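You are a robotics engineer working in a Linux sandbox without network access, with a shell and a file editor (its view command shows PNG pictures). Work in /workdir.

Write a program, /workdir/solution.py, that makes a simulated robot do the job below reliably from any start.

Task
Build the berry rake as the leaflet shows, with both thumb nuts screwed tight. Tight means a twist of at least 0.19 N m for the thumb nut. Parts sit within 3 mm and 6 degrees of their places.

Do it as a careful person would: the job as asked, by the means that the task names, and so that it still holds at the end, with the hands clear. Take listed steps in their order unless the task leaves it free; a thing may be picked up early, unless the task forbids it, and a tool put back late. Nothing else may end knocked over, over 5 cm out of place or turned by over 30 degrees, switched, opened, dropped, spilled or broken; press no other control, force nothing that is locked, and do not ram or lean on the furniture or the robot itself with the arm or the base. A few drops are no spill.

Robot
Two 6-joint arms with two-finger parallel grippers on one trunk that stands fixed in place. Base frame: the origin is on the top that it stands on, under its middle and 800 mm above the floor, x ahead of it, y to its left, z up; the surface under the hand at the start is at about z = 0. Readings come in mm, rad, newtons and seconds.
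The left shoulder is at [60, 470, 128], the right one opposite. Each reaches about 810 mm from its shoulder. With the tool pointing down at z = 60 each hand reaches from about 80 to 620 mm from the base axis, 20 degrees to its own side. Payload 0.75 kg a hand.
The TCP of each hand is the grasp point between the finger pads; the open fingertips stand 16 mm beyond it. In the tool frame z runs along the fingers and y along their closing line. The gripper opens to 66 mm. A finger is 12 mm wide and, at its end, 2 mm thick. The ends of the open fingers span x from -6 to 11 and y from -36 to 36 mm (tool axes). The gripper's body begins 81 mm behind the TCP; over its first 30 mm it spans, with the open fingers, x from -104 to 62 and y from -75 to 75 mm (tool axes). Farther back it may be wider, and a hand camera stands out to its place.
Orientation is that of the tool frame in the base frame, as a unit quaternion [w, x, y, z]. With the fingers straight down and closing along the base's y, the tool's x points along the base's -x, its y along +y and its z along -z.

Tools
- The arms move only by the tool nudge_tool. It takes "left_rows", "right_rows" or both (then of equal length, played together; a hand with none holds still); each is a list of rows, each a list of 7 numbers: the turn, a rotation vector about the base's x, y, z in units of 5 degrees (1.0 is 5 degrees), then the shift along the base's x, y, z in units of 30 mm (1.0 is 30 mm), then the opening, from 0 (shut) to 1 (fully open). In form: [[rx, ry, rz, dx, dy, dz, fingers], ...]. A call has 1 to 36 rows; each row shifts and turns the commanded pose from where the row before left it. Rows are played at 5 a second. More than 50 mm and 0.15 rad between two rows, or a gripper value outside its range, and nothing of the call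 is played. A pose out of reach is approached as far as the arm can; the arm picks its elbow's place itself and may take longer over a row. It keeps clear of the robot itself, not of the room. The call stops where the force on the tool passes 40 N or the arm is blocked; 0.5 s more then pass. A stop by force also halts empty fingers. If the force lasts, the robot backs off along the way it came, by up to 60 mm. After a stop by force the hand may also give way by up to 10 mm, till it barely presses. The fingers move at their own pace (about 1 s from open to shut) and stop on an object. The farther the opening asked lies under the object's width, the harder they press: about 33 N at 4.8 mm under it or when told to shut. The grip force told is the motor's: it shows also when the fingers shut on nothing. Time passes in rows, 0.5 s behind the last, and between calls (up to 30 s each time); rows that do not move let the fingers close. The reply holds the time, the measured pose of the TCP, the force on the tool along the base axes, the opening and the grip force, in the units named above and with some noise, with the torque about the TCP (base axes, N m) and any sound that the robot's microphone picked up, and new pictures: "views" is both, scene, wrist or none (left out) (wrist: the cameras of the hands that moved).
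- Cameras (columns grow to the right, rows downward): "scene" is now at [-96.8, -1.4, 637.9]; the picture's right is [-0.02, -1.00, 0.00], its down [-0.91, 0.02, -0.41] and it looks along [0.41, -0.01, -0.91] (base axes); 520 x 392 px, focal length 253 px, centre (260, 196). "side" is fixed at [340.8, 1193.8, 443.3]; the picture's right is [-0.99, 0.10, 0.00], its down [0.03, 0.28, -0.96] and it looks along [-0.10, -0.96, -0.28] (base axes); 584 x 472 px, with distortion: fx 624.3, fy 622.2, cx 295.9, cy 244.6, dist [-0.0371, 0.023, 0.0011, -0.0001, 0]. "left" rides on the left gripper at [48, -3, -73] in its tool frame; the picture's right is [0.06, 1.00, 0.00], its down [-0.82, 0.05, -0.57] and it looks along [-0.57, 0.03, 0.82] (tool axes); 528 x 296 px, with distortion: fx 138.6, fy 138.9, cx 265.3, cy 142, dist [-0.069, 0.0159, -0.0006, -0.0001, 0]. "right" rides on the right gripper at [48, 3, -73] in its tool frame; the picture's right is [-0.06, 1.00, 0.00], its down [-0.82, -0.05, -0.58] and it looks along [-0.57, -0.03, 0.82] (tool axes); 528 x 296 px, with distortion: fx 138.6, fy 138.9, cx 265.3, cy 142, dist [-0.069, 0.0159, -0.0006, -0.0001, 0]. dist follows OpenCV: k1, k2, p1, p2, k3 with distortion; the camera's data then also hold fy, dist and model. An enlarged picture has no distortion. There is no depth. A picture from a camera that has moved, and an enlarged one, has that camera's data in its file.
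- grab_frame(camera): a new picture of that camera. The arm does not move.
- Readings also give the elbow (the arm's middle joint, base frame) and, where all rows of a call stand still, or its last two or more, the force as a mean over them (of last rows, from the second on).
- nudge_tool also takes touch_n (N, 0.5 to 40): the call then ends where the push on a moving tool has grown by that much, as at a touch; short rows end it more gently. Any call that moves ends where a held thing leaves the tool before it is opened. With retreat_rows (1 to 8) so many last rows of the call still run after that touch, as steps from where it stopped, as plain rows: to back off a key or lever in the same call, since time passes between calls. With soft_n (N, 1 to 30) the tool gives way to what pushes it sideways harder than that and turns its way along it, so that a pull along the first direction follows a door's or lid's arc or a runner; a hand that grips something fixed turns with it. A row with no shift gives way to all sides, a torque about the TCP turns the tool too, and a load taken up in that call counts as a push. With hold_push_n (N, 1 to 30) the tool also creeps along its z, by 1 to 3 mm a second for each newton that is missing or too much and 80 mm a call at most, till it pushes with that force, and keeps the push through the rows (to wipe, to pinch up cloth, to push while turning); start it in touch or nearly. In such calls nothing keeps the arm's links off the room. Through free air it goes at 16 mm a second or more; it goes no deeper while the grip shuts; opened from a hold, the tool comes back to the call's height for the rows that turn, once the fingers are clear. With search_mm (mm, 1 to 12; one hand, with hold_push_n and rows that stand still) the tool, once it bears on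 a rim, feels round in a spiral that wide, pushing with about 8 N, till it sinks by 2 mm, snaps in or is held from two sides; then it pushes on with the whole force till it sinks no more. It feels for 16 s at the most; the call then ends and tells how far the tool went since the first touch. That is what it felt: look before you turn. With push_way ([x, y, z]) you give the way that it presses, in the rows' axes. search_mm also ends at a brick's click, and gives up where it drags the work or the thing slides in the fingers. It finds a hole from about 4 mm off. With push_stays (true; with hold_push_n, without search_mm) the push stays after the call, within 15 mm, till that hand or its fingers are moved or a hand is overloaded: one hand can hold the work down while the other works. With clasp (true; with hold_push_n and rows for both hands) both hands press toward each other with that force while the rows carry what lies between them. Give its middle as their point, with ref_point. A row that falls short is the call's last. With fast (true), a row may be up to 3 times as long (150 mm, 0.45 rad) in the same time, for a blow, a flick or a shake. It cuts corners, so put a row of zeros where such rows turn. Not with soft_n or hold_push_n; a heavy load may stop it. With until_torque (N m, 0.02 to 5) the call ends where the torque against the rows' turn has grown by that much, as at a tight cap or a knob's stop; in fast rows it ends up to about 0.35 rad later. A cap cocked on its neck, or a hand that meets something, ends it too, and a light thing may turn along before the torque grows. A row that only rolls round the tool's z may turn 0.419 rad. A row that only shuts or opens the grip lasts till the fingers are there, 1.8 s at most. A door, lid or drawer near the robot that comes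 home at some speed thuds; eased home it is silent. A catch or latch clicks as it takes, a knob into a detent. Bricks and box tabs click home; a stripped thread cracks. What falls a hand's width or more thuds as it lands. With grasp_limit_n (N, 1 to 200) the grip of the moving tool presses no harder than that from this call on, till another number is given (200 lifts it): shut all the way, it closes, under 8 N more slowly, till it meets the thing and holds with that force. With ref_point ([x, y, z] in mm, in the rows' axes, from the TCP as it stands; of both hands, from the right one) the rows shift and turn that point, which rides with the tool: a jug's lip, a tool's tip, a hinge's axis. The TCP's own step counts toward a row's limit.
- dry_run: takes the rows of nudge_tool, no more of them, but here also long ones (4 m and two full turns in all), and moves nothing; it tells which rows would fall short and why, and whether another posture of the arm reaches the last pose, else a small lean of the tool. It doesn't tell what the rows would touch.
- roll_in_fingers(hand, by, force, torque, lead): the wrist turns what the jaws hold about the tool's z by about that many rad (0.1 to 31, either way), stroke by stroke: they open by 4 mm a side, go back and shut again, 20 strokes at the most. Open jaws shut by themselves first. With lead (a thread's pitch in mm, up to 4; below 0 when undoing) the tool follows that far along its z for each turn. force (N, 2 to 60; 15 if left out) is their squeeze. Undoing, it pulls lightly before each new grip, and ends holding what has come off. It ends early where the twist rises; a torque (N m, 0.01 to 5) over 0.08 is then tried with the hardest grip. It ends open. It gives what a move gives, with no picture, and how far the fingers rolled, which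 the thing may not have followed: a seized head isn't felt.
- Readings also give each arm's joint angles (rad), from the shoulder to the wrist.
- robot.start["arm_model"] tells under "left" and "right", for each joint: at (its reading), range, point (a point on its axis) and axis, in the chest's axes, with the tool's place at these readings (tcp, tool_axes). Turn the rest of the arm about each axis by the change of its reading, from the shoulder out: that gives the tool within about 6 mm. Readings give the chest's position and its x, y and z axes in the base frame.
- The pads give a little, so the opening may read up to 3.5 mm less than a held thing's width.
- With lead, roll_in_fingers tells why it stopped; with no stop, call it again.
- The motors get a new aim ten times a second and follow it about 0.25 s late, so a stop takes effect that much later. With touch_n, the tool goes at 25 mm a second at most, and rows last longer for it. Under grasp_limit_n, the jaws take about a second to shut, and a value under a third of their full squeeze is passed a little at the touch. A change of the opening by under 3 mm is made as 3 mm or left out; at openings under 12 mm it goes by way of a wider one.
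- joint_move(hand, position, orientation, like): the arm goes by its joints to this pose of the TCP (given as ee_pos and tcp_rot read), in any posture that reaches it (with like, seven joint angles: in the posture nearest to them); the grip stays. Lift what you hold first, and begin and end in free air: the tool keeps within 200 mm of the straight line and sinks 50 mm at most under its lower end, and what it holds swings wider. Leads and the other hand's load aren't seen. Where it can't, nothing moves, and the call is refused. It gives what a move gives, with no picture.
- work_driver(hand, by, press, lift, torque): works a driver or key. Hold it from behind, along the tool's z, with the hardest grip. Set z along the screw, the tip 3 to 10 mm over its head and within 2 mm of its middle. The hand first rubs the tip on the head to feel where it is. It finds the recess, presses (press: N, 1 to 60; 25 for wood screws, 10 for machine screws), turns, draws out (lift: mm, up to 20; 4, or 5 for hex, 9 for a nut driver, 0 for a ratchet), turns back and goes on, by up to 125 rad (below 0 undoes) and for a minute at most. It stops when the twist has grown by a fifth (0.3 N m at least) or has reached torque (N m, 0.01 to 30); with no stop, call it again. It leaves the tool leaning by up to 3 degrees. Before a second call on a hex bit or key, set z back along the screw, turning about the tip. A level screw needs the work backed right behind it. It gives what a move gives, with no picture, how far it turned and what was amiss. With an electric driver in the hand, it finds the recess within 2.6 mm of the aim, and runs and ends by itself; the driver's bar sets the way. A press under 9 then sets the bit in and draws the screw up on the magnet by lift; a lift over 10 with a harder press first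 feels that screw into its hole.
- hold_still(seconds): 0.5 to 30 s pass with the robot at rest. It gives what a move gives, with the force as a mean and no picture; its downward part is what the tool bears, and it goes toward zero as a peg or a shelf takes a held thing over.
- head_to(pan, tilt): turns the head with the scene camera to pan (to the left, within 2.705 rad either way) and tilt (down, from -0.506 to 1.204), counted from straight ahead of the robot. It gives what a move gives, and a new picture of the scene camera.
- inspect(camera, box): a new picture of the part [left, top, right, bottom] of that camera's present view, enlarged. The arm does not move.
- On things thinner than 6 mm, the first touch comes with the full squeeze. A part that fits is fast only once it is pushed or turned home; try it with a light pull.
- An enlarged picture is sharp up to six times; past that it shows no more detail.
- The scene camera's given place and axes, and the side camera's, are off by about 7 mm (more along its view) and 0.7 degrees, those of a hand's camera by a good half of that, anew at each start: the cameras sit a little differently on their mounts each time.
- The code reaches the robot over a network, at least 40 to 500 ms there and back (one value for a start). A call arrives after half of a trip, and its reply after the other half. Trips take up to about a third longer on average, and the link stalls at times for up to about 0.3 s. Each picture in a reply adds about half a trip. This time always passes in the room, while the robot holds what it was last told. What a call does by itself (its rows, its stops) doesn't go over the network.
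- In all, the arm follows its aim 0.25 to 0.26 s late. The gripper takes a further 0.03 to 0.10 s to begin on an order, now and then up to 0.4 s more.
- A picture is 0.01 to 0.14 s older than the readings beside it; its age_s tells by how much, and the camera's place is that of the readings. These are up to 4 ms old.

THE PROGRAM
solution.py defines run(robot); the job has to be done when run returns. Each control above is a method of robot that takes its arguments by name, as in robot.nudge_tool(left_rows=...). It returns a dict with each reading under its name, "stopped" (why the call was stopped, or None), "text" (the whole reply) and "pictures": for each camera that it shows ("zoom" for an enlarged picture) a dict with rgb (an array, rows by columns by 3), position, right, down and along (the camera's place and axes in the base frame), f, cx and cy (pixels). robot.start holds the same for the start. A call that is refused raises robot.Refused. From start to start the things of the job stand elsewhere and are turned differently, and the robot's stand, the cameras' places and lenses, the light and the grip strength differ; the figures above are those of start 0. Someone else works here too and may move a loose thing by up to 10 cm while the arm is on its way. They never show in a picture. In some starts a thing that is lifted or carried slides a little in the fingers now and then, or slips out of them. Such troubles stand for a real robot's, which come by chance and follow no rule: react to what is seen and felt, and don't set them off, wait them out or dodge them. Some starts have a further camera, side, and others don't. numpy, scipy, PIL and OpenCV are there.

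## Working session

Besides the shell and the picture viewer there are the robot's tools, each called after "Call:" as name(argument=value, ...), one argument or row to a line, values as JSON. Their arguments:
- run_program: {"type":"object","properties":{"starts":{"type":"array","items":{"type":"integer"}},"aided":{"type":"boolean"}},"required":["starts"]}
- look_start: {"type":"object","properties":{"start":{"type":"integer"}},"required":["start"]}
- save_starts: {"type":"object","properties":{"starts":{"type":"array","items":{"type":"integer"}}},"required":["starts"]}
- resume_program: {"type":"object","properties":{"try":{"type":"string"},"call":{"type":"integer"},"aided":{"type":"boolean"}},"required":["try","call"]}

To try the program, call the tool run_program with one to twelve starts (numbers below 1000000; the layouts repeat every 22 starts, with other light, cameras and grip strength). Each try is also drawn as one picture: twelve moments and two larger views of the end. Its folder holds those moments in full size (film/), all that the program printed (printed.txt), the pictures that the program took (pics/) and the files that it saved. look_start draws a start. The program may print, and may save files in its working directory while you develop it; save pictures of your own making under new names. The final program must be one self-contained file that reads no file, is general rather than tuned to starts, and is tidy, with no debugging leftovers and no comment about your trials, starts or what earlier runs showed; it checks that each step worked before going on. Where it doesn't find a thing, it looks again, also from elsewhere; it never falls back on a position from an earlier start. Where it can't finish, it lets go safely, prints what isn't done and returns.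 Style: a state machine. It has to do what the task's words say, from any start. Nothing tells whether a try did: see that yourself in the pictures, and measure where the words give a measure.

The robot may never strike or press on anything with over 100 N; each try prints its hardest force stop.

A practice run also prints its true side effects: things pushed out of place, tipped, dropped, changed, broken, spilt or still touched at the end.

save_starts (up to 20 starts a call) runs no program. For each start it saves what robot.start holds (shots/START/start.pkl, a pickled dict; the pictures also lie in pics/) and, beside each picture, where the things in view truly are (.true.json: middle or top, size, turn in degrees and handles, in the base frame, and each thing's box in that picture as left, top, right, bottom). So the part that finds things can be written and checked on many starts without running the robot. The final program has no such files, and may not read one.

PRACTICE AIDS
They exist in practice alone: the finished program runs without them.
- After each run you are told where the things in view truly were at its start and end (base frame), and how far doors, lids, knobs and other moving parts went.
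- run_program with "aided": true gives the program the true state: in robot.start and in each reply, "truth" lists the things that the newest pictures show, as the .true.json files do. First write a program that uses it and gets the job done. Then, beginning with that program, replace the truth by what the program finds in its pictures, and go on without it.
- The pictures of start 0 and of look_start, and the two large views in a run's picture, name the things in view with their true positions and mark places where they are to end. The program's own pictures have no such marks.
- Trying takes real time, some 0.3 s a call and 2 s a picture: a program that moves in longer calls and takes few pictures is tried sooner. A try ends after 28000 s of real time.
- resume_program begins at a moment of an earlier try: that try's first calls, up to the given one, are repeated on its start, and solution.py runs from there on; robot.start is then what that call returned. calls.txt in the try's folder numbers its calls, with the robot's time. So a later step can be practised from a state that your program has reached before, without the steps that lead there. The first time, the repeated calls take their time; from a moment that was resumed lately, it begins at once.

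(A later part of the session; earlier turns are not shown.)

```bash
cd /workdir && cat src/40_arm.py src/50_head.py
```

```text
# ---------------------------------------------------------------- the arms

class Setback(Exception):
    """A step didn't work; the state machine decides what to try next."""


class Link:
    """The robot with its newest readings."""

    def __init__(self, robot):
        self.robot, self.readings = robot, robot.start

    def call(self, tool, **arguments):
        reply = getattr(self.robot, tool)(**arguments)
        if 'left_ee_pos' in reply:
            self.readings = reply
        return reply

    def enlarge(self, camera, whole, points, most=6.0):
        """An enlarged picture that holds the points; whole is a View with that camera's lens and place."""
        size = np.array([whole.width, whole.height], float)
        uv = np.clip(whole.project(points), 0, size)
        half = size / 2 * np.clip((np.ptp(uv, axis=0) / size).max(), 1 / most, 1)
        middle = np.clip((uv.min(axis=0) + uv.max(axis=0)) / 2, half, size - half)
        return self.call('inspect', camera=camera, box=np.r_[middle - half, middle + half].round(1).tolist())['pictures']['zoom']


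class Arm:
    """One arm. Its poses are true ones: the readings with a calibration learnt from its camera."""
    FULL_OPENING = 66.0
    LONGEST_REACH = 600.0
    # Calibration: joint zeros, sag of three joints, shift of the foot, twist of the camera's mount.
    DOUBT = np.r_[np.radians([1.0, 1.5, 1.5, 2.5, 2.5, 3.0, 0.3, 0.3, 0.3]), 9, 9, 1.5, np.radians([0.5] * 3), 3, 3, 7]
    SCATTER = np.radians([0.06, 0.07, 0.07, 0.08, 0.08, 0.1])

    def __init__(self, link, name):
        self.link, self.name = link, name
        start = link.robot.start
        model = start['arm_model'][name]
        chest = frame(np.array(start['chest axes']).T, start['chest position'])
        self.used = [j for j, axis in enumerate(model['axis']) if np.linalg.norm(axis) > 0.5]
        self.axes = unit(np.array(model['axis'])[self.used] @ chest[:3, :3].T)
        self.points = apply(chest, np.array(model['point'])[self.used])
        self.zero = np.array(model['at'])[self.used]
        self.range = np.array(model['range'])[self.used]
        self.end = chest @ frame(Rotation.from_matrix(np.array(model['tool_axes']).T).as_matrix(), model['tcp'])
        self.shoulder = self.points[1]
        self.side = np.sign(self.shoulder[1])
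        self.lens = start['pictures'][name]
        self.given_mount = inv(self.end) @ camera_pose(self.lens)
        self.error, self.covariance = np.zeros(len(self.DOUBT)), np.diag(self.DOUBT ** 2)
        self.sightings = []
        self.slack = np.zeros(6)
        self.order = start[name + '_opening']
        self.held, self.in_hand = None, None
        self.read()
        self.aim = self.chain(self.q)[0]
        if self.aim[2, 2] < -0.999:
            # A hand that hangs about straight down has been told exactly that.
            self.aim = twisted(self.aim, np.r_[np.cross(self.aim[:3, 2], (0, 0, -1)), 0, 0, 0], self.aim[:3, 3])

    # ---- kinematics

    def chain(self, q):
        """The tool's pose, the Jacobian and the joints' places at these angles."""
        T, axes, points = np.eye(4), [], []
        for axis, point, angle in zip(self.axes, self.points, q - self.zero):
            axes.append(T[:3, :3] @ axis)
            points.append(apply(T, point))
            R = turn_matrix(axis * angle)
            T = T @ frame(R, point - R @ point)
        T, axes, points = T @ self.end, np.array(axes), np.array(points)
        return T, np.r_[axes.T, np.cross(axes, T[:3, 3] - points).T], points

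    def true_tool(self, q, error=None):
        error = self.error if error is None else error
        J = self.chain(q)[1]
        sag = np.zeros(6)
        sag[[1, 2, 4]] = error[6:9] * J[5, [1, 2, 4]] / (500, 300, 200)
        return shifted(self.chain(q + error[:6] + sag)[0], *error[9:12])

    def mount(self, error=None):
        error = self.error if error is None else error
        return self.given_mount @ twisted(np.eye(4), error[12:], np.zeros(3))

    def solve(self, T, margin=0.0):
        """The joint angles for a true pose of the tool, or None where it is out of reach."""
        wrist = apply(T, (0, 0, -200)) - self.error[9:12] - self.shoulder
        if not 150 < np.linalg.norm(wrist) < self.LONGEST_REACH - margin or np.hypot(*wrist[:2]) < 70:
            return None
        q = np.array([np.arctan2(-self.side * wrist[1], wrist[0]), 0.1, 1.6, 0.0, 1.3, 0.0])
        q[5] = wrap(q[5] + turn_vector(T @ inv(self.chain(q)[0])) @ self.chain(q)[1][:3, 5], 2 * np.pi)
        for _ in range(30):
            miss = twist_between(self.true_tool(q), T)
            if np.abs(miss[:3]).max() < 2e-4 and np.abs(miss[3:]).max() < 0.03:
                q[5] = wrap(q[5], 2 * np.pi)
                within = (q > self.range[:, 0] + 0.06).all() and (q < self.range[:, 1] - 0.06).all()
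                return q if within and q[4] > 0.25 else None
            step = np.linalg.lstsq(self.chain(q)[1], miss, rcond=None)[0]
            q = q + step * min(1.0, 0.4 / np.abs(step).max())
        return None

    # ---- readings and pictures

    def read(self, given=None):
        """Takes over the newest readings; the tool's pose as read sharpens the rounded joint angles."""
        readings = self.link.readings
        weight = 1 / np.array([3e-4] * 3 + [0.1] * 3)
        if given is None:
            w, x, y, z = readings[self.name + '_tcp_rot']
            given = frame(Rotation.from_quat([x, y, z, w]).as_matrix(), readings[self.name + '_ee_pos'])
            weight[:3] /= 2.5
        q = np.array(readings[self.name + '_joint angles'])[self.used]
        T, J, _ = self.chain(q)
        A = np.r_[J * weight[:, None], np.eye(6) / 5e-4]
        self.q = q + np.linalg.lstsq(A, np.r_[twist_between(T, given) * weight, np.zeros(6)], rcond=None)[0]
        self.tool = self.true_tool(self.q)
        self.opening = readings[self.name + '_opening']
        self.force = np.array(readings[self.name + '_wrist_force'])

    def view(self, points=None, most=6.0):
        """A picture of these points, or else of all that lies ahead of the fingers."""
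        if points is None:
            points = apply(self.tool @ self.mount(), [(x, y, 100) for x in (-95, 95) for y in (-85, 15)])
        picture = self.link.enlarge(self.name, View(self.lens, self.tool @ self.mount()), points, most)
        self.read(camera_pose(picture) @ inv(self.given_mount))
        return View(picture, self.tool @ self.mount())

    def finger_masks(self):
        return [(shape, self.tool @ pose(y=k * self.opening / 2)) for k, shape in FINGER_MASKS.items()]

    def cloud(self, T, opening=None):
        """Points all over the gripper and what it holds, with the tool at T."""
        points = gripper_cloud(max(self.opening, self.order) if opening is None else opening)
        if self.held is not None:
            points = np.vstack([points, apply(self.in_hand, self.held.shape.cloud)])
        return apply(T, points)

    # ---- calibration

    def _camera(self, q, error):
        """The camera's pose at these joint angles; with none, its pose in the tool frame."""
        return self.mount(error) if q is None else self.true_tool(q, error) @ self.mount(error)

    def _camera_slopes(self, q, pivot):
        here = self._camera(q, self.error)
        return np.array([twist_between(here, self._camera(q, self.error + step), pivot) / step.sum()
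                         for step in np.diag(self.DOUBT * 1e-3)]).T

    def doubt(self):
        """The covariance of the camera's pose now, about the TCP."""
        G = self._camera_slopes(self.q, self.tool[:3, 3])
        return G @ self.covariance @ G.T + np.diag(spread(0.25, 0.25, 0.6, 0.6) ** 2)

    def learn(self, q, camera, pivot, evidence):
        """Adds a measured pose of the camera and fits the calibration to all such poses anew."""
        noise = np.linalg.inv(evidence + np.diag(spread(20, 20, 50, 50) ** -2)) + np.diag(spread(0.12, 0.12, 0.3, 0.3) ** 2)
        self.sightings.append([q, camera, pivot, np.linalg.inv(noise), None])
        for again in range(2):
            H, b = np.diag(self.DOUBT ** -2), -self.error / self.DOUBT ** 2
            for sighting in self.sightings:
                q, camera, pivot, weight, G = sighting
                if G is None or len(self.sightings) < 5:
                    G = sighting[4] = self._camera_slopes(q, pivot)
                miss = twist_between(self._camera(q, self.error), camera, pivot)
                if again:
                    weight = weight / (1 + miss @ weight @ miss / 25)
                H, b = H + G.T @ weight @ G, b + G.T @ weight @ miss
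            self.covariance = np.linalg.inv(H)
            self.error = self.error + self.covariance @ b
        self.tool = self.true_tool(self.q)

    def sight_fingers(self):
        """Measures where the camera sits against the open fingertips."""
        tips = [(x, y, z) for x, z in ((14, 24), (-8, -8)) for y in (-50, 50)]
        view = self.view(apply(self.tool, tips))
        view.place = self.mount()
        fingers = [(shape, pose(y=k * self.opening / 2)) for k, shape in FINGERS.items()]
        pivot = np.array([0, 0, TIP_Z])
        G = self._camera_slopes(None, pivot)
        fit = Fitter([view], fingers, np.eye(4), G @ self.covariance @ G.T, pivot=pivot).search(30)
        if fit.good(0.45, 30):
            self.learn(None, inv(fit.T) @ view.place, pivot, fit.evidence)
        return fit.good(0.45, 30)

    # ---- moving

    def _play(self):
        """Half the band within which friction holds each joint against its motor."""
        reach = abs(self.chain(self.q)[1][5, 1])
        return np.radians([0.28, 0.08 + 0.0012 * reach, 0.33, 0.1, 0.16, 0.26])

    def send(self, poses, rest=1, widest=0.145, **options):
        """Plays the steps between these poses, as the motors count them; returns the last reply."""
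        fingers = float(np.clip(self.order / self.FULL_OPENING, 0, 1))
        rows = []
        for step in map(twist_between, poses, poses[1:]):
            count = int(max(np.linalg.norm(step[:3]) / widest, np.linalg.norm(step[3:]) / 48)) + 1
            rows += [step / count] * count
        rows += [np.zeros(6)] * rest
        for row in rows:
            self.aim = twisted(self.aim, row, self.aim[:3, 3])
        rows = [np.r_[np.degrees(row[:3]) / 5, row[3:] / 30, fingers].round(5).tolist() for row in rows]
        for first in range(0, len(rows), 36):
            reply = self.link.call('nudge_tool', **{self.name + '_rows': rows[first:first + 36]}, **options)
            if reply['stopped']:
                break
        self.read()
        if reply['stopped']:
            self.aim, self.slack = self.chain(self.q)[0], np.zeros(6)
            if not options:
                raise Setback('the %s arm was stopped: %s' % (self.name, reply['stopped']))
        return reply

    def lag(self):
        """How far the commanded pose lies below the pose reached."""
        return self.chain(self.q)[0][2, 3] - self.aim[2, 3]

    def drive(self, path, chosen=None, eagerness=0.8, **options):
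        """Follows a list of joint angles; each joint's aim leads it by what friction holds back."""
        before, play = self.q, self._play()
        start = command = before + self.slack * play
        poses, last, slack = [self.chain(start)[0]], before, self.slack
        for q in path:
            moving = np.abs(q - last) > np.radians(0.05) if chosen is None else chosen
            going = np.sign(q - last)
            lead = np.where(going * slack > eagerness, slack, eagerness * going)
            slack = np.where(moving, lead, slack if chosen is None else 0.6 * slack)
            command, last = q + slack * play, q
            poses.append(self.chain(command)[0])
        reply = self.send(poses, **options)
        went = self.q - before
        self.slack = np.clip((command - self.q) / play, -1, 1)
        self.slack = np.where((np.abs(went) > np.radians(0.12)) & (went * slack > 0), np.sign(went), self.slack)
        if reply['stopped']:
            self.slack = np.zeros(6)
        return reply

    def line(self, A, B, pace=25.0):
        """Joint angles that take the TCP straight from A to B, or None."""
        qa = self.q if A is None else self.solve(A)
        A = self.tool if A is None else A
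        qb = self.solve(B)
        if qa is None or qb is None:
            return None
        count = int(np.ceil(max(np.linalg.norm(B[:3, 3] - A[:3, 3]) / pace, np.abs(qb - qa).max() * 200 / pace,
                                np.linalg.norm(turn_vector(B @ inv(A))) * 220 / pace, 0.5)))
        path = []
        for share in np.arange(1, count) / count:
            q = qa + share * (qb - qa)
            aim = frame(self.true_tool(q)[:3, :3], A[:3, 3] + share * (B[:3, 3] - A[:3, 3]))
            for _ in range(4):
                step = np.linalg.lstsq(self.chain(q)[1], twist_between(self.true_tool(q), aim), rcond=None)[0]
                q = q + step * min(1.0, 0.3 / max(np.abs(step).max(), 1e-9))
            path.append(q)
        return path + [qb]

    def move(self, goal, pace=20.0, **options):
        path = self.line(None, goal, pace)
        if path is None:
            raise Setback('out of reach')
        return self.drive(path, **options)

    def misses(self, goal, points, within):
        """The matrix that turns a twist of the tool into the points' moves, in units of their tolerance."""
        levers = apply(self.tool, points) - self.tool[:3, 3]
        return np.vstack([np.c_[np.cross(lever, np.eye(3)), np.eye(3)] / np.array(within)[:, None] for lever in levers])

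    def trim(self, goal, points, within):
        """One small step toward the goal, by those joints whose scatter is worth it; False where none is."""
        A = np.vstack([self.misses(goal, points, within) / np.sqrt(len(points)), np.c_[np.eye(3) * 50, np.zeros((3, 3))]])
        miss, AJ = A @ twist_between(self.tool, goal), A @ self.chain(self.q)[1]
        scatter = (np.linalg.norm(AJ, axis=0) * self.SCATTER) ** 2
        best = (miss @ miss, np.zeros(6, bool), np.zeros(6))
        for code in range(1, 64):
            chosen, step = (code >> np.arange(6)) & 1 > 0, np.zeros(6)
            step[chosen] = np.linalg.lstsq(AJ[:, chosen], miss, rcond=None)[0]
            cost = ((AJ @ step - miss) ** 2).sum() + 0.5 * scatter[chosen].sum()
            if cost < best[0]:
                best = (cost, chosen, step)
        if best[1].any():
            self.drive([self.q + best[2]], best[1], 0.7)
        return bool(best[1].any())

    def settle(self, goal, within, points=((TIP_X, 0, TIP_Z),), tries=12):
        """Brings points of the tool frame to their places, within so many mm along x, y and z, against the joints' friction."""
        miss = twist_between(self.tool, goal)
        if np.linalg.norm(miss[3:]) > 6 or np.linalg.norm(miss[:3]) > 0.05:
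            self.move(goal, 10.0)
        for attempt in range(tries):
            miss = twist_between(self.tool, goal)
            leeway = 1 + max(0, attempt - 5) / 10
            if np.abs(self.misses(goal, points, within) @ miss).max() < leeway and np.linalg.norm(miss[:3]) < 0.02 * leeway:
                return True
            if not self.trim(goal, points, within):
                break
        return False

    def roll(self, angle, pace, **options):
        """Turns the wrist alone, by so many degrees a row; returns why it was stopped, if it was."""
        self.slack[5] = np.sign(angle)
        return self.send([self.aim, self.aim @ pose(rz=angle)], 0, np.radians(pace), **options)['stopped']

    def roll_freely(self, angle):
        """Turns the empty hand; a wobble of its axis tells that the aim is reckoned askew, which is put right."""
        aim, before = self.aim, self.chain(self.q)[0]
        self.roll(angle, 20.0)
        if abs(angle) > 40:
            x, y, _ = (self.chain(self.q)[0] - before)[:3, 2] @ aim[:3, :3]
            skew = 0.5 * complex(x, y) / (np.exp(1j * np.radians(angle)) - 1)
            self.aim = self.aim @ frame(turn_matrix((-skew.imag, skew.real, 0)), np.zeros(3))

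    def grip(self, opening, **options):
        """Sets the fingers and waits for them; returns the opening reached."""
        self.order = float(np.clip(opening, 0, self.FULL_OPENING))
        self.send([], rest=2, **options)
        return self.opening


# ---------------------------------------------------------------- finding things

def resting(shape, turn, middle, level):
    """The shape turned so, with its middle over a point and its lowest corner on the level."""
    x, y, _ = middle - apply(turn, shape.middle)
    return shifted(turn, x, y, level - apply(turn, shape.cloud)[:, 2].min())


def patches(view, part, world):
    """The middles of the picture's patches that could be this part, the likeliest first."""
    mask = view.likeness(part.kind.material)
    for shape, T in world.standing(part):
        if shape is not BOARD:
            mask &= ~view.silhouette(shape, T, 2)
    mask = cv2.morphologyEx(np.uint8(mask), cv2.MORPH_CLOSE, np.ones((5, 5)))
    _, _, stats, middles = cv2.connectedComponentsWithStats(mask)
    usual = {'steel': 5000, 'red': 5000, 'blue': 2500, 'wood': 8000, 'brass': 550}[part.kind.material]
    found = []
    for area, uv in zip(stats[1:, cv2.CC_STAT_AREA], middles[1:]):
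        point = view.on_level(uv, 18.0)
        oddness = abs(np.log(area / view.scale(point) ** 2 / usual))
        if oddness < 1.9 and world.in_workspace(point):
            found.append((oddness, point))
    return sorted(found, key=lambda f: f[0])


def borne_out(view, part, fit, fingers=()):
    """Whether the fitted outline follows the picture's edges and holds the part's colour."""
    if not fit.good(0.42, 20):
        return False
    inside = view.silhouette(part.shape, fit.T)
    for shape, T in fingers:
        inside &= ~view.silhouette(shape, T)
    return part.kind.material == 'steel' or not inside.any() or view.likeness(part.kind.material, 0.5)[inside].mean() > 0.15


def identify(view, part, point, world):
    """Fits a part that lies near the point in any of the ways that it can lie."""
    shape, others = part.shape, world.standing(part)[1:]
    uv, chances = view.project(point), []
    for rx, ry in part.kind.rests:
        for yaw in range(0, 360 if shape is not NUT or ry % 180 else 1, 20 if shape is not NUT else 30):
            turn = pose(rx=rx, ry=ry, rz=yaw)
            level = world.level(point)
            middle = view.on_level(uv, apply(resting(shape, turn, point, level), shape.middle)[2])
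            size = np.linalg.norm(shape.high - shape.low)
            fitter = Fitter([view], shape, resting(shape, turn, middle, level), spread(9, 9, size / 10, 5), others, middle)
            chances += [(score, T, fitter) for score, T in fitter.guesses(10, 1)]
    fits = [(fitter.rough(T), fitter) for _, T, fitter in sorted(chances, key=lambda c: -c[0])[:14]]
    fits = [(fit, fitter) for fit, fitter in fits if view.inside(view.project(apply(fit.T, shape.cloud))).mean() > 0.9]
    fits = [fitter.refine(fit.T) for fit, fitter in sorted(fits, key=lambda f: -f[0].merit)[:4]]
    return max(fits, key=lambda fit: fit.merit, default=Fit(None))


class Head:
    """The scene camera; once the board is found, its place is corrected against the board."""
    GAZES = ((0.0, 1.0), (-0.4, 1.0), (0.4, 1.0), (0.0, 0.75))

    def __init__(self, link, world):
        self.link, self.world = link, world
        self.correction, self.whole = np.eye(4), None

    def turn(self, pan, tilt):
        picture = self.link.call('head_to', pan=pan, tilt=tilt)['pictures']['scene']
        self.whole = View(picture, camera_pose(picture) @ self.correction)

    def view(self, points):
        picture = self.link.enlarge('scene', self.whole, points)
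        return View(picture, camera_pose(picture) @ self.correction)

    def board_views(self, board):
        """Two enlarged pictures that cover the board and the table in front of it."""
        return [self.view(apply(board, [(x, y, z) for x in (-230, 125) for y in ys for z in (0, 50)]))
                for ys in ((-20, 480), (-390, 100))]

    def guess_board(self):
        """Slides the colours of the parts in their holders over the picture."""
        along = np.linspace(-1, 1, 9)[:, None]
        spots = [('red', apply(home, along * (45, 0, 0) + (35, 0, 40))) for home in SIDE_HOMES]
        spots += [('red', apply(HANDLE_HOME, along * (40, 0, 0) + (0, 0, 50))), ('blue', apply(HANDLE_HOME, along * (0, 55, 0))),
                  ('blue', apply(GATE_HOME, along * (0, 45, 0))), ('wood', apply(TOP_HOME, along * (0, 60, 0) + (0, 0, 10))),
                  ('wood', apply(BODY_HOME, along * (0, 45, 0) + (0, 0, 10)))]
        maps = {m: cv2.GaussianBlur(np.float32(self.whole.likeness(m)), (0, 0), 2.0) for m in ('red', 'blue', 'wood')}
        places = np.stack(np.meshgrid(np.arange(150, 480, 6.0), np.arange(-450, 450, 6.0), [0.0]), axis=-1).reshape(-1, 3)
        best = (-1, None)
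        for yaw in range(-30, 31, 5):
            score = 0
            for material, points in spots:
                uv = self.whole.project(places[:, None] + apply(pose(rz=yaw), points))
                score = score + np.sqrt(cv2.remap(maps[material], np.float32(uv), None, cv2.INTER_LINEAR).mean(axis=1))
            best = max(best, (score.max(), pose(*places[score.argmax()], rz=yaw)), key=lambda b: b[0])
        return best[1]

    def find_board(self):
        for gaze in self.GAZES:
            self.turn(*gaze)
            guess = self.guess_board()
            self.world.lay_out(guess)
            group = [(shape, inv(guess) @ T) for shape, T in self.world.standing()]
            views = self.board_views(guess)
            fit = Fitter([self.whole], group, guess, spread(1, 3, 10, 8)).search(100)
            fit = Fitter(views, group, fit.T, spread(1, 1, 4, 10)).search(100)
            if fit.good(0.42, 300):
                upright = twisted(fit.T, np.r_[np.cross(fit.T[:3, 2], (0, 0, 1)), 0, 0, 0], self.whole.eye)
                along = self.whole.place[:3, 2]
                board = levelled(shifted(upright, *(-along * upright[2, 3] / along[2])), 0)
                self.correction = inv(self.whole.place) @ board @ inv(fit.T) @ self.whole.place
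                self.whole.place = self.whole.place @ self.correction
                self.world.lay_out(board)
                return
        raise Setback('the parts board is not to be seen')

    def find_rake(self):
        """Looks for the rake where it stood, and then all around."""
        world = self.world
        guess, loose = levelled(world.body, BOARD_TOP), [(p.shape, p.T) for p in world.parts.values() if p.loose()]
        for wide in (False, True):
            if wide:
                view = self.view(apply(guess, [(x, y, 0) for x in (-230, 160) for y in (-190, 190)]))
                guess = Fitter([view], world.rake(), guess, spread(0.3, 15, 50, 0.5), loose).search(300, 12).T
            view = self.view(apply(guess, [(x, y, z) for x in (-135, 70) for y in (-90, 90) for z in (0, 100)]))
            fit = Fitter([view], world.rake(), guess, spread(0.3, 3, 6, 0.7), loose).search()
            if fit.good(0.45, 100):
                return world.move_body(levelled(fit.T, BOARD_TOP))
        raise Setback('the rake is not to be seen')

    def confirm(self, part, T, sigma):
        """The part's pose, if it shows about at T."""
        view = self.view(apply(T, part.shape.middle + 1.3 * (part.shape.corners - part.shape.middle)))
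        others = self.world.standing(part)
        fit = Fitter([view], part.shape, T, sigma, others, apply(T, part.shape.middle)).search(30, 3)
        return fit.T if borne_out(view, part, fit) else None

    def search(self, part):
        """The part's pose wherever it lies on or by the board, or None."""
        found = [patch for view in self.board_views(self.world.board) for patch in patches(view, part, self.world)]
        reach = 0.65 * np.linalg.norm(part.shape.high - part.shape.low)
        for _, point in sorted(found, key=lambda f: f[0])[:5]:
            view = self.view(point + reach * np.array([(1, 1, 0), (1, -1, 0), (-1, 1, 0), (-1, -1, 0)]))
            fit = identify(view, part, point, self.world)
            if borne_out(view, part, fit):
                return fit.T
        return None
```

```bash
cd /workdir && cat src/60_plan.py src/70_hand.py
```

```text
# ---------------------------------------------------------------- planning

Transfer = namedtuple('Transfer', 'cost part arm pinch start goal seat')


def within_reach(arm, T):
    """T, drawn toward the shoulder as far as the arm needs; None if that doesn't help."""
    inward = unit(arm.shoulder[:2] - T[:2, 3])
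    for distance in (0, 10, 20, 35, 50, 75, 100, 140, 190):
        nearer = shifted(T, *(inward * distance))
        if arm.solve(nearer) is not None:
            return nearer
    return None


def route(world, arm, goal, room=18.0):
    """The lowest way up, across and down to the goal that keeps clear, as three lists of joint angles."""
    def clear(T):
        return world.clearance(arm.cloud(T), arm.held)

    needs = (min(clear(arm.tool) - 2, room), room, min(clear(goal) - 2, room))
    best = (-np.inf, None)
    for extra in (0, 15, 30, 50, 75, 105, 140, 180, 230):
        height = max(arm.tool[2, 3], goal[2, 3]) + extra
        up, over = (within_reach(arm, shifted(T, z=height - T[2, 3])) for T in (arm.tool, goal))
        legs = [None] if up is None or over is None else [arm.line(None, up), arm.line(up, over, 30), arm.line(over, goal)]
        if all(leg is not None for leg in legs):
            spare = min(clear(arm.true_tool(q)) - need for leg, need in zip(legs, needs) for q in leg)
            best = max(best, (spare, legs), key=lambda b: b[0])
            if spare >= 0:
                break
    if best[0] < -room / 2:
        raise Setback('no clear way')
    return best[1]


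def effort(world, arm, part, T, pinch, lift):
    """What it costs this arm to hold the part at T with this pinch and lift it; None where it can't."""
    tool = T @ pinch.tool
    if tool[2, 2] > -np.cos(np.radians(50)) or abs(tool[2, 1]) > 0.4:
        return None
    q = arm.solve(shifted(tool, z=lift), 1.0)
    if q is None or arm.solve(tool, 1.0) is None:
        return None
    fingers = gripper_cloud(min(pinch.width + 8, arm.FULL_OPENING))
    gap = min(world.clearance(apply(shifted(tool, z=up), fingers), part) for up in (0, 12, 30))
    stretch = np.linalg.norm(apply(tool, (0, 0, -200)) - arm.shoulder)
    strain = max(0, stretch - 550) / 20 + 0.3 * max(0, abs(q[5]) - 2) + 4 * abs(tool[2, 1])
    return None if gap < 1.5 else max(0, 6 - gap) + strain


def alike(part, T):
    """The poses that can't be told from T; a tilted nut is turned so that its y lies about level."""
    if part.shape is NUT and 6 < tilt_of(T) < 174:
        across = unit(np.cross((0, 0, 1), T[:3, 2]))
        level = frame(np.c_[np.cross(across, T[:3, 2]), across, T[:3, 2]], T[:3, 3])
        return [level @ pose(rz=turn) for turn in (0, 15, -15, 30, -30)]
    return [T @ pose(rz=turn) for turn in part.kind.turns]


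class Planner:
    """Chooses hand and pinch for the parts as they lie now."""
    DETOUR = 9.0

    def __init__(self, world, arms):
        self.world, self.arms, self.known = world, arms, {}

    def cheapest(self, arm, part, T, pinch, lift):
        """The least effort over the poses like T, with that pose; None if none serves."""
        key = (arm, part, T.tobytes(), id(pinch), lift)
            costs = [(effort(self.world, arm, part, like, pinch, lift), like) for like in alike(part, T)]
            self.known[key] = min((c for c in costs if c[0] is not None), key=lambda c: c[0], default=None)

    def transfer(self, part, start, goal, seat=None, limit=np.inf):
        """The best way for one hand to take the part from start to goal, or None; seat tells that the goal is in the rake."""
        best = None
        for pinch in sorted(part.kind.pinches, key=lambda p: p.cost):
            if pinch.cost >= limit or (part.shape is NUT and seat is not None and pinch.cost > 0):
                break
            for arm in self.arms:
                taking = self.cheapest(arm, part, start, pinch, 25)
                giving = taking and self.cheapest(arm, part, goal, pinch, 20 if seat is None else part.kind.entry + 10)
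                cost = giving and pinch.cost + taking[0] + giving[0]
                if giving and cost < limit:
                    in_rake = None if seat is None else inv(self.world.body) @ giving[1]
                    limit, best = cost, Transfer(cost, part, arm, pinch, taking[1], giving[1], in_rake)
        return best

    def stations(self, part, turns):
        """Free places where the part can be set down for another grip, as (pose, seat or None)."""
        world = self.world
        if part.shape is SIDE:
            places = [(world.body @ seat, seat) for seat in SIDE_SEATS.values()]
            sides = [p for p in world.parts.values() if p.shape is SIDE and p.T is not None]
            return [(T, seat) for T, seat in places if all(np.linalg.norm(p.T[:3, 3] - T[:3, 3]) > 20 for p in sides)]
        spots = [apply(world.board, (x, y, 0)) for x in (-65, 0) for y in range(-280, 321, 40)]
        places = []
        for spot in sorted(spots, key=lambda spot: np.hypot(spot[0] - 200, spot[1] + 40)):
            for turn in turns:
                T = resting(part.shape, world.board @ turn, spot, BOARD_TOP)
                cloud = apply(T, part.shape.cloud)
                on_board = all(world.level(corner) for corner in apply(T, part.shape.corners))
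                if on_board and not world.in_the_way(part, T) and world.clearance(cloud, part, floor=False) > 20:
                    places.append((T, None))
        return places[:8]

    def aside(self, part):
        """A transfer that sets the part down, upright if it can, out of the way."""
        for tilt in (0, 90) if part.shape is NUT else (0,):
            turns = [pose(ry=tilt, rz=yaw) for yaw in (0, 90, 180, 270)[:1 if part.shape is NUT and not tilt else 4]]
            best = None
            for station, in_rake in self.stations(part, turns):
                best = self.transfer(part, part.T, station, in_rake, np.inf if best is None else best.cost - 1) or best
            if best:
                return best
        return None

    def step(self, parts, seat):
        """The next transfer toward fitting one of these parts at the seat: straight there, or by a station."""
        goal = self.world.body @ seat
        plans = [self.transfer(part, part.T, goal, seat) for part in parts]
        best = min(filter(None, plans), key=lambda plan: plan.cost, default=None)
        limit = np.inf if best is None else best.cost - self.DETOUR
        for part in parts:
            turns = [pose(rz=yaw) for yaw in ((0,) if part.shape is NUT else (0, 90, -90))]
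            for station, in_rake in self.stations(part, turns) if limit > 0 else ():
                second = self.transfer(part, station, goal, seat, limit)
                first = second and self.transfer(part, part.T, station, in_rake, limit - second.cost)
                if first:
                    limit, best = first.cost + second.cost - 1, first
        for part in parts:
            best = best or self.aside(part)
        return best


# ---------------------------------------------------------------- what a hand does

class Hand:
    """The skills of one arm."""
    # Views of the board for calibration, in the board's frame: x, y, z, yaw, lean.
    LOOKS = {'right': ((0, -20, 150, 0, 0), (32, -40, 150, 90, 0), (40, -230, 130, 90, 0), (0, -130, 140, 180, 0),
                       (-50, -40, 140, 0, 25), (30, -30, 140, -70, 0), (-40, 150, 120, 40, 20)),
             'left': ((0, 240, 140, 0, 0), (40, 150, 140, -90, 0), (30, 330, 120, -90, 0), (-20, 60, 150, -50, 20),
                      (20, 220, 130, 70, 0), (0, 40, 150, 0, 0))}
    ON_NUT, ROUND_NUT = 24.7, 31.0

    def __init__(self, arm, world):
        self.arm, self.world, self.pinch = arm, world, None
        self.pressed, self.drag = 0.0, 3.0
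        self.rest = grasp(200, 470 * arm.side, 290, 0)

    # ---- going about

    def travel(self, goal):
        for leg in route(self.world, self.arm, goal):
            if np.abs(leg[-1] - self.arm.q).max() > 0.012:
                self.arm.drive(leg)
                self.check_hold()

    def above(self, T, height, least=0.0):
        """T raised by that height, or as much of it as the arm reaches."""
        for up in np.linspace(height, least, 6):
            if self.arm.solve(shifted(T, z=up)) is not None:
                return shifted(T, z=up)
        raise Setback('out of reach')

    def parked(self):
        return np.linalg.norm(self.arm.tool[:3, 3] - self.rest[:3, 3]) < 40

    def park(self):
        arm = self.arm
        if self.parked():
            return
        if self.world.board is not None:
            return self.travel(self.rest)
        arm.move(within_reach(arm, shifted(arm.tool, z=self.rest[2, 3] - arm.tool[2, 3])), 30)
        arm.move(self.rest, 35)

    def calibrate(self):
        """Learns the arm's and its camera's errors from several views of the board."""
        arm, world = self.arm, self.world
        loose = [world.parts[name].shape for name in ('comb', 'first nut')]
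        group = [(shape, T) for shape, T in world.standing() if shape not in loose]
        fingers_seen, good = arm.sight_fingers(), 0
        for look in self.LOOKS[arm.name]:
            goal = within_reach(arm, world.board @ grasp(*look))
            if goal is None or world.clearance(arm.cloud(goal)) < 25:
                continue
            self.travel(goal)
            arm.send([], rest=1)
            fingers_seen = fingers_seen or arm.sight_fingers()
            view, pivot = arm.view(), arm.tool[:3, 3]
            fit = Fitter([view], group, np.eye(4), arm.doubt(), arm.finger_masks(), pivot).search(100 if good < 2 else 20)
            if fit.good(0.42, 120):
                arm.learn(arm.q, inv(fit.T) @ view.place, pivot, fit.evidence)
                good += 1
        if good < 3 or not fingers_seen:
            raise Setback('the %s arm could not be calibrated' % arm.name)

    # ---- looking

    def view_of(self, shape, T, margin=12.0):
        grown = shape.corners + margin * np.sign(shape.corners - shape.middle)
        return self.arm.view(self.ahead(apply(T, grown)))

    def ahead(self, points):
        """The points, those behind the camera drawn forward."""
        camera = self.arm.tool @ self.arm.mount()
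        local = apply(inv(camera), points)
        local[:, 2] = np.maximum(local[:, 2], 30)
        return apply(camera, local)

    def sight_part(self, part, sigma):
        """Refits a part that should lie about where it was last seen; False if it doesn't show there."""
        view = self.view_of(part.shape, part.T, 10 + 1.5 * sigma[3])
        hiding = self.arm.finger_masks() + self.world.standing(part)
        fit = Fitter([view], part.shape, part.T, sigma, hiding, part.middle()).search()
        seen = borne_out(view, part, fit, self.arm.finger_masks())
        if seen:
            part.T = fit.T
        return seen

    def sight_held(self, doubt=1.0, more=()):
        """Measures how the part lies in the fingers."""
        arm, part = self.arm, self.arm.held
        views = [self.view_of(part.shape, arm.tool @ arm.in_hand, 6), *more]
        sigma = np.r_[np.radians([0.5, 3.0, 1.0]), 2.0, 0.5, 2.0] * doubt
        if part.shape in (GATE, HANDLE, NUT):
            sigma[0] *= 4
        pivot = apply(arm.tool, (TIP_X, 0, TIP_Z - 4))
        hiding = arm.finger_masks() + [(shape, self.world.body @ seat) for shape, seat in self.world.rake(part)]
        fit = Fitter(views, part.shape, arm.tool @ arm.in_hand, sigma, hiding, pivot, arm.tool).search(40)
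        if not borne_out(views[0], part, fit, self.arm.finger_masks()):
            raise Setback('the %s does not show in the fingers' % part.name)
        arm.in_hand = inv(arm.tool) @ fit.T

    def sight_rake(self, more=(), without=None):
        """Measures where the rake stands: roughly by all of it, then finely by its body."""
        arm, world = self.arm, self.world
        views = [self.view_of(BODY, world.body, 5), *more]
        hiding = arm.finger_masks() + ([(arm.held.shape, arm.tool @ arm.in_hand)] if arm.held else [])
        if without is not None:
            hiding.append((without.shape, without.T))
        pivot, rake = apply(world.body, (0, 0, 40)), world.rake(without)
        fit = Fitter(views, rake, levelled(world.body, BOARD_TOP), spread(0.4, 1.5, 3, 0.7), hiding, pivot).search(30)
        if not fit.good(0.36, 60):
            raise Setback('the rake does not show where it stood')
        hiding += [(shape, fit.T @ seat) for shape, seat in rake[1:]]
        world.move_body(Fitter(views, BODY, levelled(fit.T, BOARD_TOP), spread(0.15, 0.4, 0.6, 0.25), hiding, pivot).refine(fit.T).T)

    # ---- holding

    def holds(self):
        return self.arm.opening > self.pinch.width - 5

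    def check_hold(self):
        if self.arm.held is not None and not self.holds():
            raise Setback('the %s has left the fingers' % self.arm.held.name)

    def sink(self, depth, firmness=8.0, step=3.0):
        """Lowers the tool by that depth, or till it is borne with so many newtons beyond the joints' drag."""
        arm = self.arm
        start, short, free = arm.tool, 0.0, None
        while start[2, 3] - arm.tool[2, 3] < depth - 0.6:
            gone = start[2, 3] - arm.tool[2, 3]
            down = min(step, depth - gone + 0.3)
            arm.move(shifted(start, z=-gone - down))
            went = start[2, 3] - arm.tool[2, 3] - gone
            if went > 0.6 * down:
                short, free = 0.0, arm.lag() if arm.force[2] < self.drag + 2.5 else free
                self.drag += 0.25 * np.clip(arm.force[2] - self.drag, -2, 1)
            else:
                short += down - went
            self.pressed = short if free is None else max(0.0, arm.lag() - free)
            if short > 10 or (short > 2.5 and arm.force[2] > self.drag + firmness):
                break

    def ease(self):
        """Takes back the push that the last sinking built up."""
        if self.pressed > 1:
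            self.arm.send([self.arm.aim, shifted(self.arm.aim, z=self.pressed + 1)])
            self.arm.slack *= 0.5
        self.pressed = 0.0

    def approach(self, plan):
        """Goes over the part and looks; returns whether the planned pinch still serves."""
        arm, part, pinch = self.arm, plan.part, plan.pinch
        part.T, arm.order = plan.start, min(pinch.width + 14, arm.FULL_OPENING)
        self.travel(self.above(part.T @ pinch.tool, 45, 25))
        if not self.sight_part(part, spread(4, 4, 6, 7)):
            raise Setback('the %s is not where it was' % part.name)
        if effort(self.world, arm, part, part.T, pinch, 22) is None:
            return False
        arm.settle(shifted(part.T @ pinch.tool, z=22), (2, 2, 3))
        self.sight_part(part, spread(1.5, 1.5, 1.5, 1.5))
        return True

    def pick(self, plan):
        arm, part, pinch = self.arm, plan.part, plan.pinch
        tool = part.T @ pinch.tool
        if self.world.clearance(arm.cloud(tool), part) < 5:
            arm.grip(pinch.width + 8)
        arm.settle(shifted(tool, z=13), (1, 1, 2))
        arm.settle(tool, (1, 1, 0.8), tries=8)
        if np.abs(twist_between(arm.tool, tool, apply(tool, (TIP_X, 0, TIP_Z)))[3:]).max() > 2.5:
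            raise Setback('the fingers did not get round the %s' % part.name)
        arm.grip(0)
        if abs(arm.opening - pinch.width + 1.5) > 3.5:
            raise Setback('the fingers shut to %.1f mm on the %s' % (arm.opening, part.name))
        in_hand = inv(arm.tool) @ part.T
        in_hand[1, 3] -= apply(in_hand, apply(pinch.tool, (TIP_X, 0, TIP_Z - 4)))[1]
        arm.held, arm.in_hand, self.pinch = part, in_hand, pinch
        part.T, part.seat = None, None
        arm.move(self.above(arm.tool, 28, 20), 5.0)
        self.check_hold()
        self.sight_held(1.5)

    def let_go(self):
        """Opens the fingers a little and draws them up and away."""
        arm = self.arm
        if arm.held is not None:
            arm.held.T, arm.held = arm.tool @ arm.in_hand, None
        if arm.order < arm.opening - 3:
            arm.grip(max(arm.opening + 9, 20))
        arm.move(self.above(arm.tool, 30, 15), 6.0)

    def draw_back(self):
        """After a setback: goes up with what it still holds, or else with open fingers."""
        arm = self.arm
        self.ease()
        if arm.held is not None and not self.holds():
            arm.held = None
        if arm.held is None:
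            return self.let_go()
        arm.move(self.above(arm.tool, 30, 5), 5.0)

    def set_down(self, plan):
        """Sets the held part down at a station on the board."""
        arm, part = self.arm, self.arm.held
        self.travel(self.above(plan.goal @ inv(arm.in_hand), 20, 12))
        self.sight_held()
        arm.settle(shifted(plan.goal, z=6) @ inv(arm.in_hand), (3, 3, 1.5), tries=4)
        self.sink(apply(arm.tool @ arm.in_hand, part.shape.cloud)[:, 2].min() - BOARD_TOP + 1.5, 4.0)
        self.ease()
        self.let_go()

    # ---- fitting

    def holding_at(self, place):
        """The tool's pose that has the held part at this pose in the body's frame."""
        return self.world.body @ place @ inv(self.arm.in_hand)

    def held_points(self, points):
        """Where points of the held part are, in the body's frame."""
        return apply(inv(self.world.body) @ self.arm.tool @ self.arm.in_hand, points)

    def heights_over(self, seat):
        return self.held_points(self.arm.held.kind.marks)[:, 2] - seat[2, 3]

    def sight_both(self):
        close = [self.arm.view()]
        self.sight_held(more=close)
        self.sight_rake(close)

    def line_up(self, place, within, marks=None):
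        marks = self.arm.held.kind.marks if marks is None else marks
        return self.arm.settle(self.holding_at(place), within, apply(self.arm.in_hand, marks), 16)

    def hover(self, place):
        """Brings the held part just over a place in the rake and measures both anew."""
        peek = self.arm.held.kind.peek
        self.travel(self.above(self.holding_at(shifted(place, x=-peek)), 14, 6))
        self.sight_both()
        if peek:
            self.arm.move(self.above(self.holding_at(place), 14, 6), 10.0)
        self.line_up(shifted(place, z=4), (1.5, 1.5, 1.5))
        (self.sight_held if peek else self.sight_both)()

    def fit_on(self, seat):
        """Lowers the held part over its pegs or studs, or into its notches; where it catches part way, it is eased past."""
        kind, height = self.arm.held.kind, np.inf
        for dx, dy in ((0, 0), (0, 0), (1, 0), (-1, 0), (0, 1), (0, -1), (0, 0)):
            threaded = height < kind.entry - 4
            if not threaded:
                self.hover(shifted(seat, z=kind.entry))
            self.line_up(shifted(seat, dx, dy, (height if threaded else kind.entry) + 2), (kind.play, kind.play, 1.0))
            self.sink(self.heights_over(seat).mean() - kind.proud + 1.5, 12.0 if threaded else 7.0)
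            self.ease()
            self.check_hold()
            self.sight_held()
            height = self.heights_over(seat).mean()
            if height < kind.proud + 1.6:
                return
            if height >= kind.entry - 4:
                self.arm.move(shifted(self.arm.tool, z=kind.entry + 8 - self.heights_over(seat).min()), 4.0)
        raise Setback('the %s does not go on' % self.arm.held.name)

    def slot_in(self, seat):
        """Dips the tongue's front corner into the slot, slides it to the slot's end and lets the rest down."""
        arm, front = self.arm, SIDE_TONGUE[0]

        def dipped(pitch, back, depth, aside=0.0):
            return seat @ pose(front[0] + back, aside, SLOT_DEPTH - depth) @ pose(ry=-pitch) @ pose(-front[0])

        self.hover(dipped(5, 4, 0))
        for aside in (0, 0, 0.6, -0.6, 0, 1.1, -1.1, 0, 0.6, -0.6):
            self.line_up(dipped(5, 4, -1.5, aside), (1.5, 0.35, 0.9), [front, (15, 0, 0)])
            self.sink(self.heights_over(seat)[0] - SLOT_DEPTH + 4.5)
            self.ease()
            self.check_hold()
            if self.heights_over(seat)[0] < SLOT_DEPTH - 2.5:
                for pitch, back, depth in ((5, 1.5, 4.5), (5, -1, 4.5), (3.5, -1.5, 4.5), (2, -2, 4.5), (0, -2, 5)):
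                    arm.move(self.holding_at(dipped(pitch, back, depth, aside)))
                self.sink(self.heights_over(seat).mean() + 0.3)
                self.ease()
                self.sight_held()
                if self.heights_over(seat).max() < 3.5:
                    return
            arm.move(shifted(arm.tool, z=SLOT_DEPTH + 4 - self.heights_over(seat).min()), 4.0)
            self.sight_both()
        raise Setback('the %s does not go in' % arm.held.name)

    def check_seated(self, part, seat):
        """Looks at a part just fitted; returns the twist by which it is off its seat."""
        part.T = self.world.body @ seat
        view = self.view_of(part.shape, part.T)
        self.sight_rake([view], part)
        hiding = self.arm.finger_masks() + self.world.standing(part)
        fit = Fitter([view], part.shape, self.world.body @ seat, spread(2, 1.5, 1.5, 3), hiding, part.middle()).search()
        if not borne_out(view, part, fit, self.arm.finger_masks()):
            raise Setback('the %s does not show in its seat' % part.name)
        part.T = fit.T
        return twist_between(self.world.body @ seat, fit.T, part.middle())

    # ---- screwing

    def nut_grip(self, seat, height):
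        """The tool's pose in the middle of a stroke, round a nut that far over its seat; None if out of reach."""
        for yaw in (-90 * self.arm.side, 90 * self.arm.side):
            middle = self.world.body @ pose(*seat[:3, 3], rz=yaw) @ pose(z=8 + 0.8 * height + TIP_Z, ry=180)
            if all(self.arm.solve(shifted(middle, z=up) @ pose(rz=end)) is not None for up, end in ((0, 32), (22, -32))):
                return middle
        return None

    def close_in(self, nut):
        """Looks at a nut on its stud and brings the open fingers round it; returns its height over the seat."""
        arm, seat = self.arm, nut.seat
        off = self.check_seated(nut, seat)
        if np.hypot(*off[3:5]) > 2.5 or not -2 < off[5] < THREAD_LENGTH + 2.5:
            raise Setback('the %s is not on its stud' % nut.name)
        height = float(np.clip(off[5], 0, THREAD_LENGTH))
        tool = shifted(self.nut_grip(seat, height), *off[3:5])
        arm.roll_freely(np.degrees(turn_vector(inv(arm.tool) @ tool)[2]))
        if arm.tool[2, 3] > tool[2, 3] + 10:
            arm.settle(shifted(tool, z=14), (1, 1, 2), [(0, 0, TIP_Z)])
        arm.settle(tool, (1.5, 1.5, 1.3), [(0, 0, TIP_Z)], 5)
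        return height

    def stroke(self, seat, sweep, pace, torque, press=0.0):
        """Turns the nut clockwise once, by an angle that keeps the fingers off the handle; True where the torque ends it."""
        arm = self.arm
        arm.roll_freely(np.degrees(turn_vector(inv(arm.tool) @ self.nut_grip(seat, 0))[2]) - sweep / 2)
        if abs(arm.grip(0) - self.ON_NUT) > 1.6:
            raise Setback('the fingers shut to %.1f mm on the nut' % arm.opening)
        if press:
            self.sink(4, press, 2.0)
        stopped = arm.roll(sweep, pace, until_torque=torque)
        if stopped:
            self.pressed = 0.0
        self.ease()
        arm.grip(self.ROUND_NUT)
        if stopped and 'torque' not in stopped:
            raise Setback('the wrist was stopped: %s' % stopped)
        return bool(stopped)

    def run_down(self, nut):
        """Screws the nut down till it bears, looking after each turn; the loose rake doesn't yet turn with it."""
        self.arm.order = self.ROUND_NUT
        self.travel(self.above(self.nut_grip(nut.seat, THREAD_LENGTH), 30, 18))
        for _ in range(int(THREAD_LENGTH / THREAD_PITCH) + 4):
            low = self.close_in(nut) < 1.5 * THREAD_PITCH
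            if any(self.stroke(nut.seat, 60, 7.6 if low else 15.1, 0.08 if low else 0.12) for _ in range(6)) and low:
                return
        raise Setback('the %s does not come to bear' % nut.name)

    def tighten(self, nut, torque):
        """Turns the nut up to the torque, pressing the rake onto the board meanwhile."""
        for _ in range(3):
            self.close_in(nut)
            if self.stroke(nut.seat, 45, 3.0, torque, 8.0):
                return
        raise Setback('the %s does not come tight' % nut.name)
```

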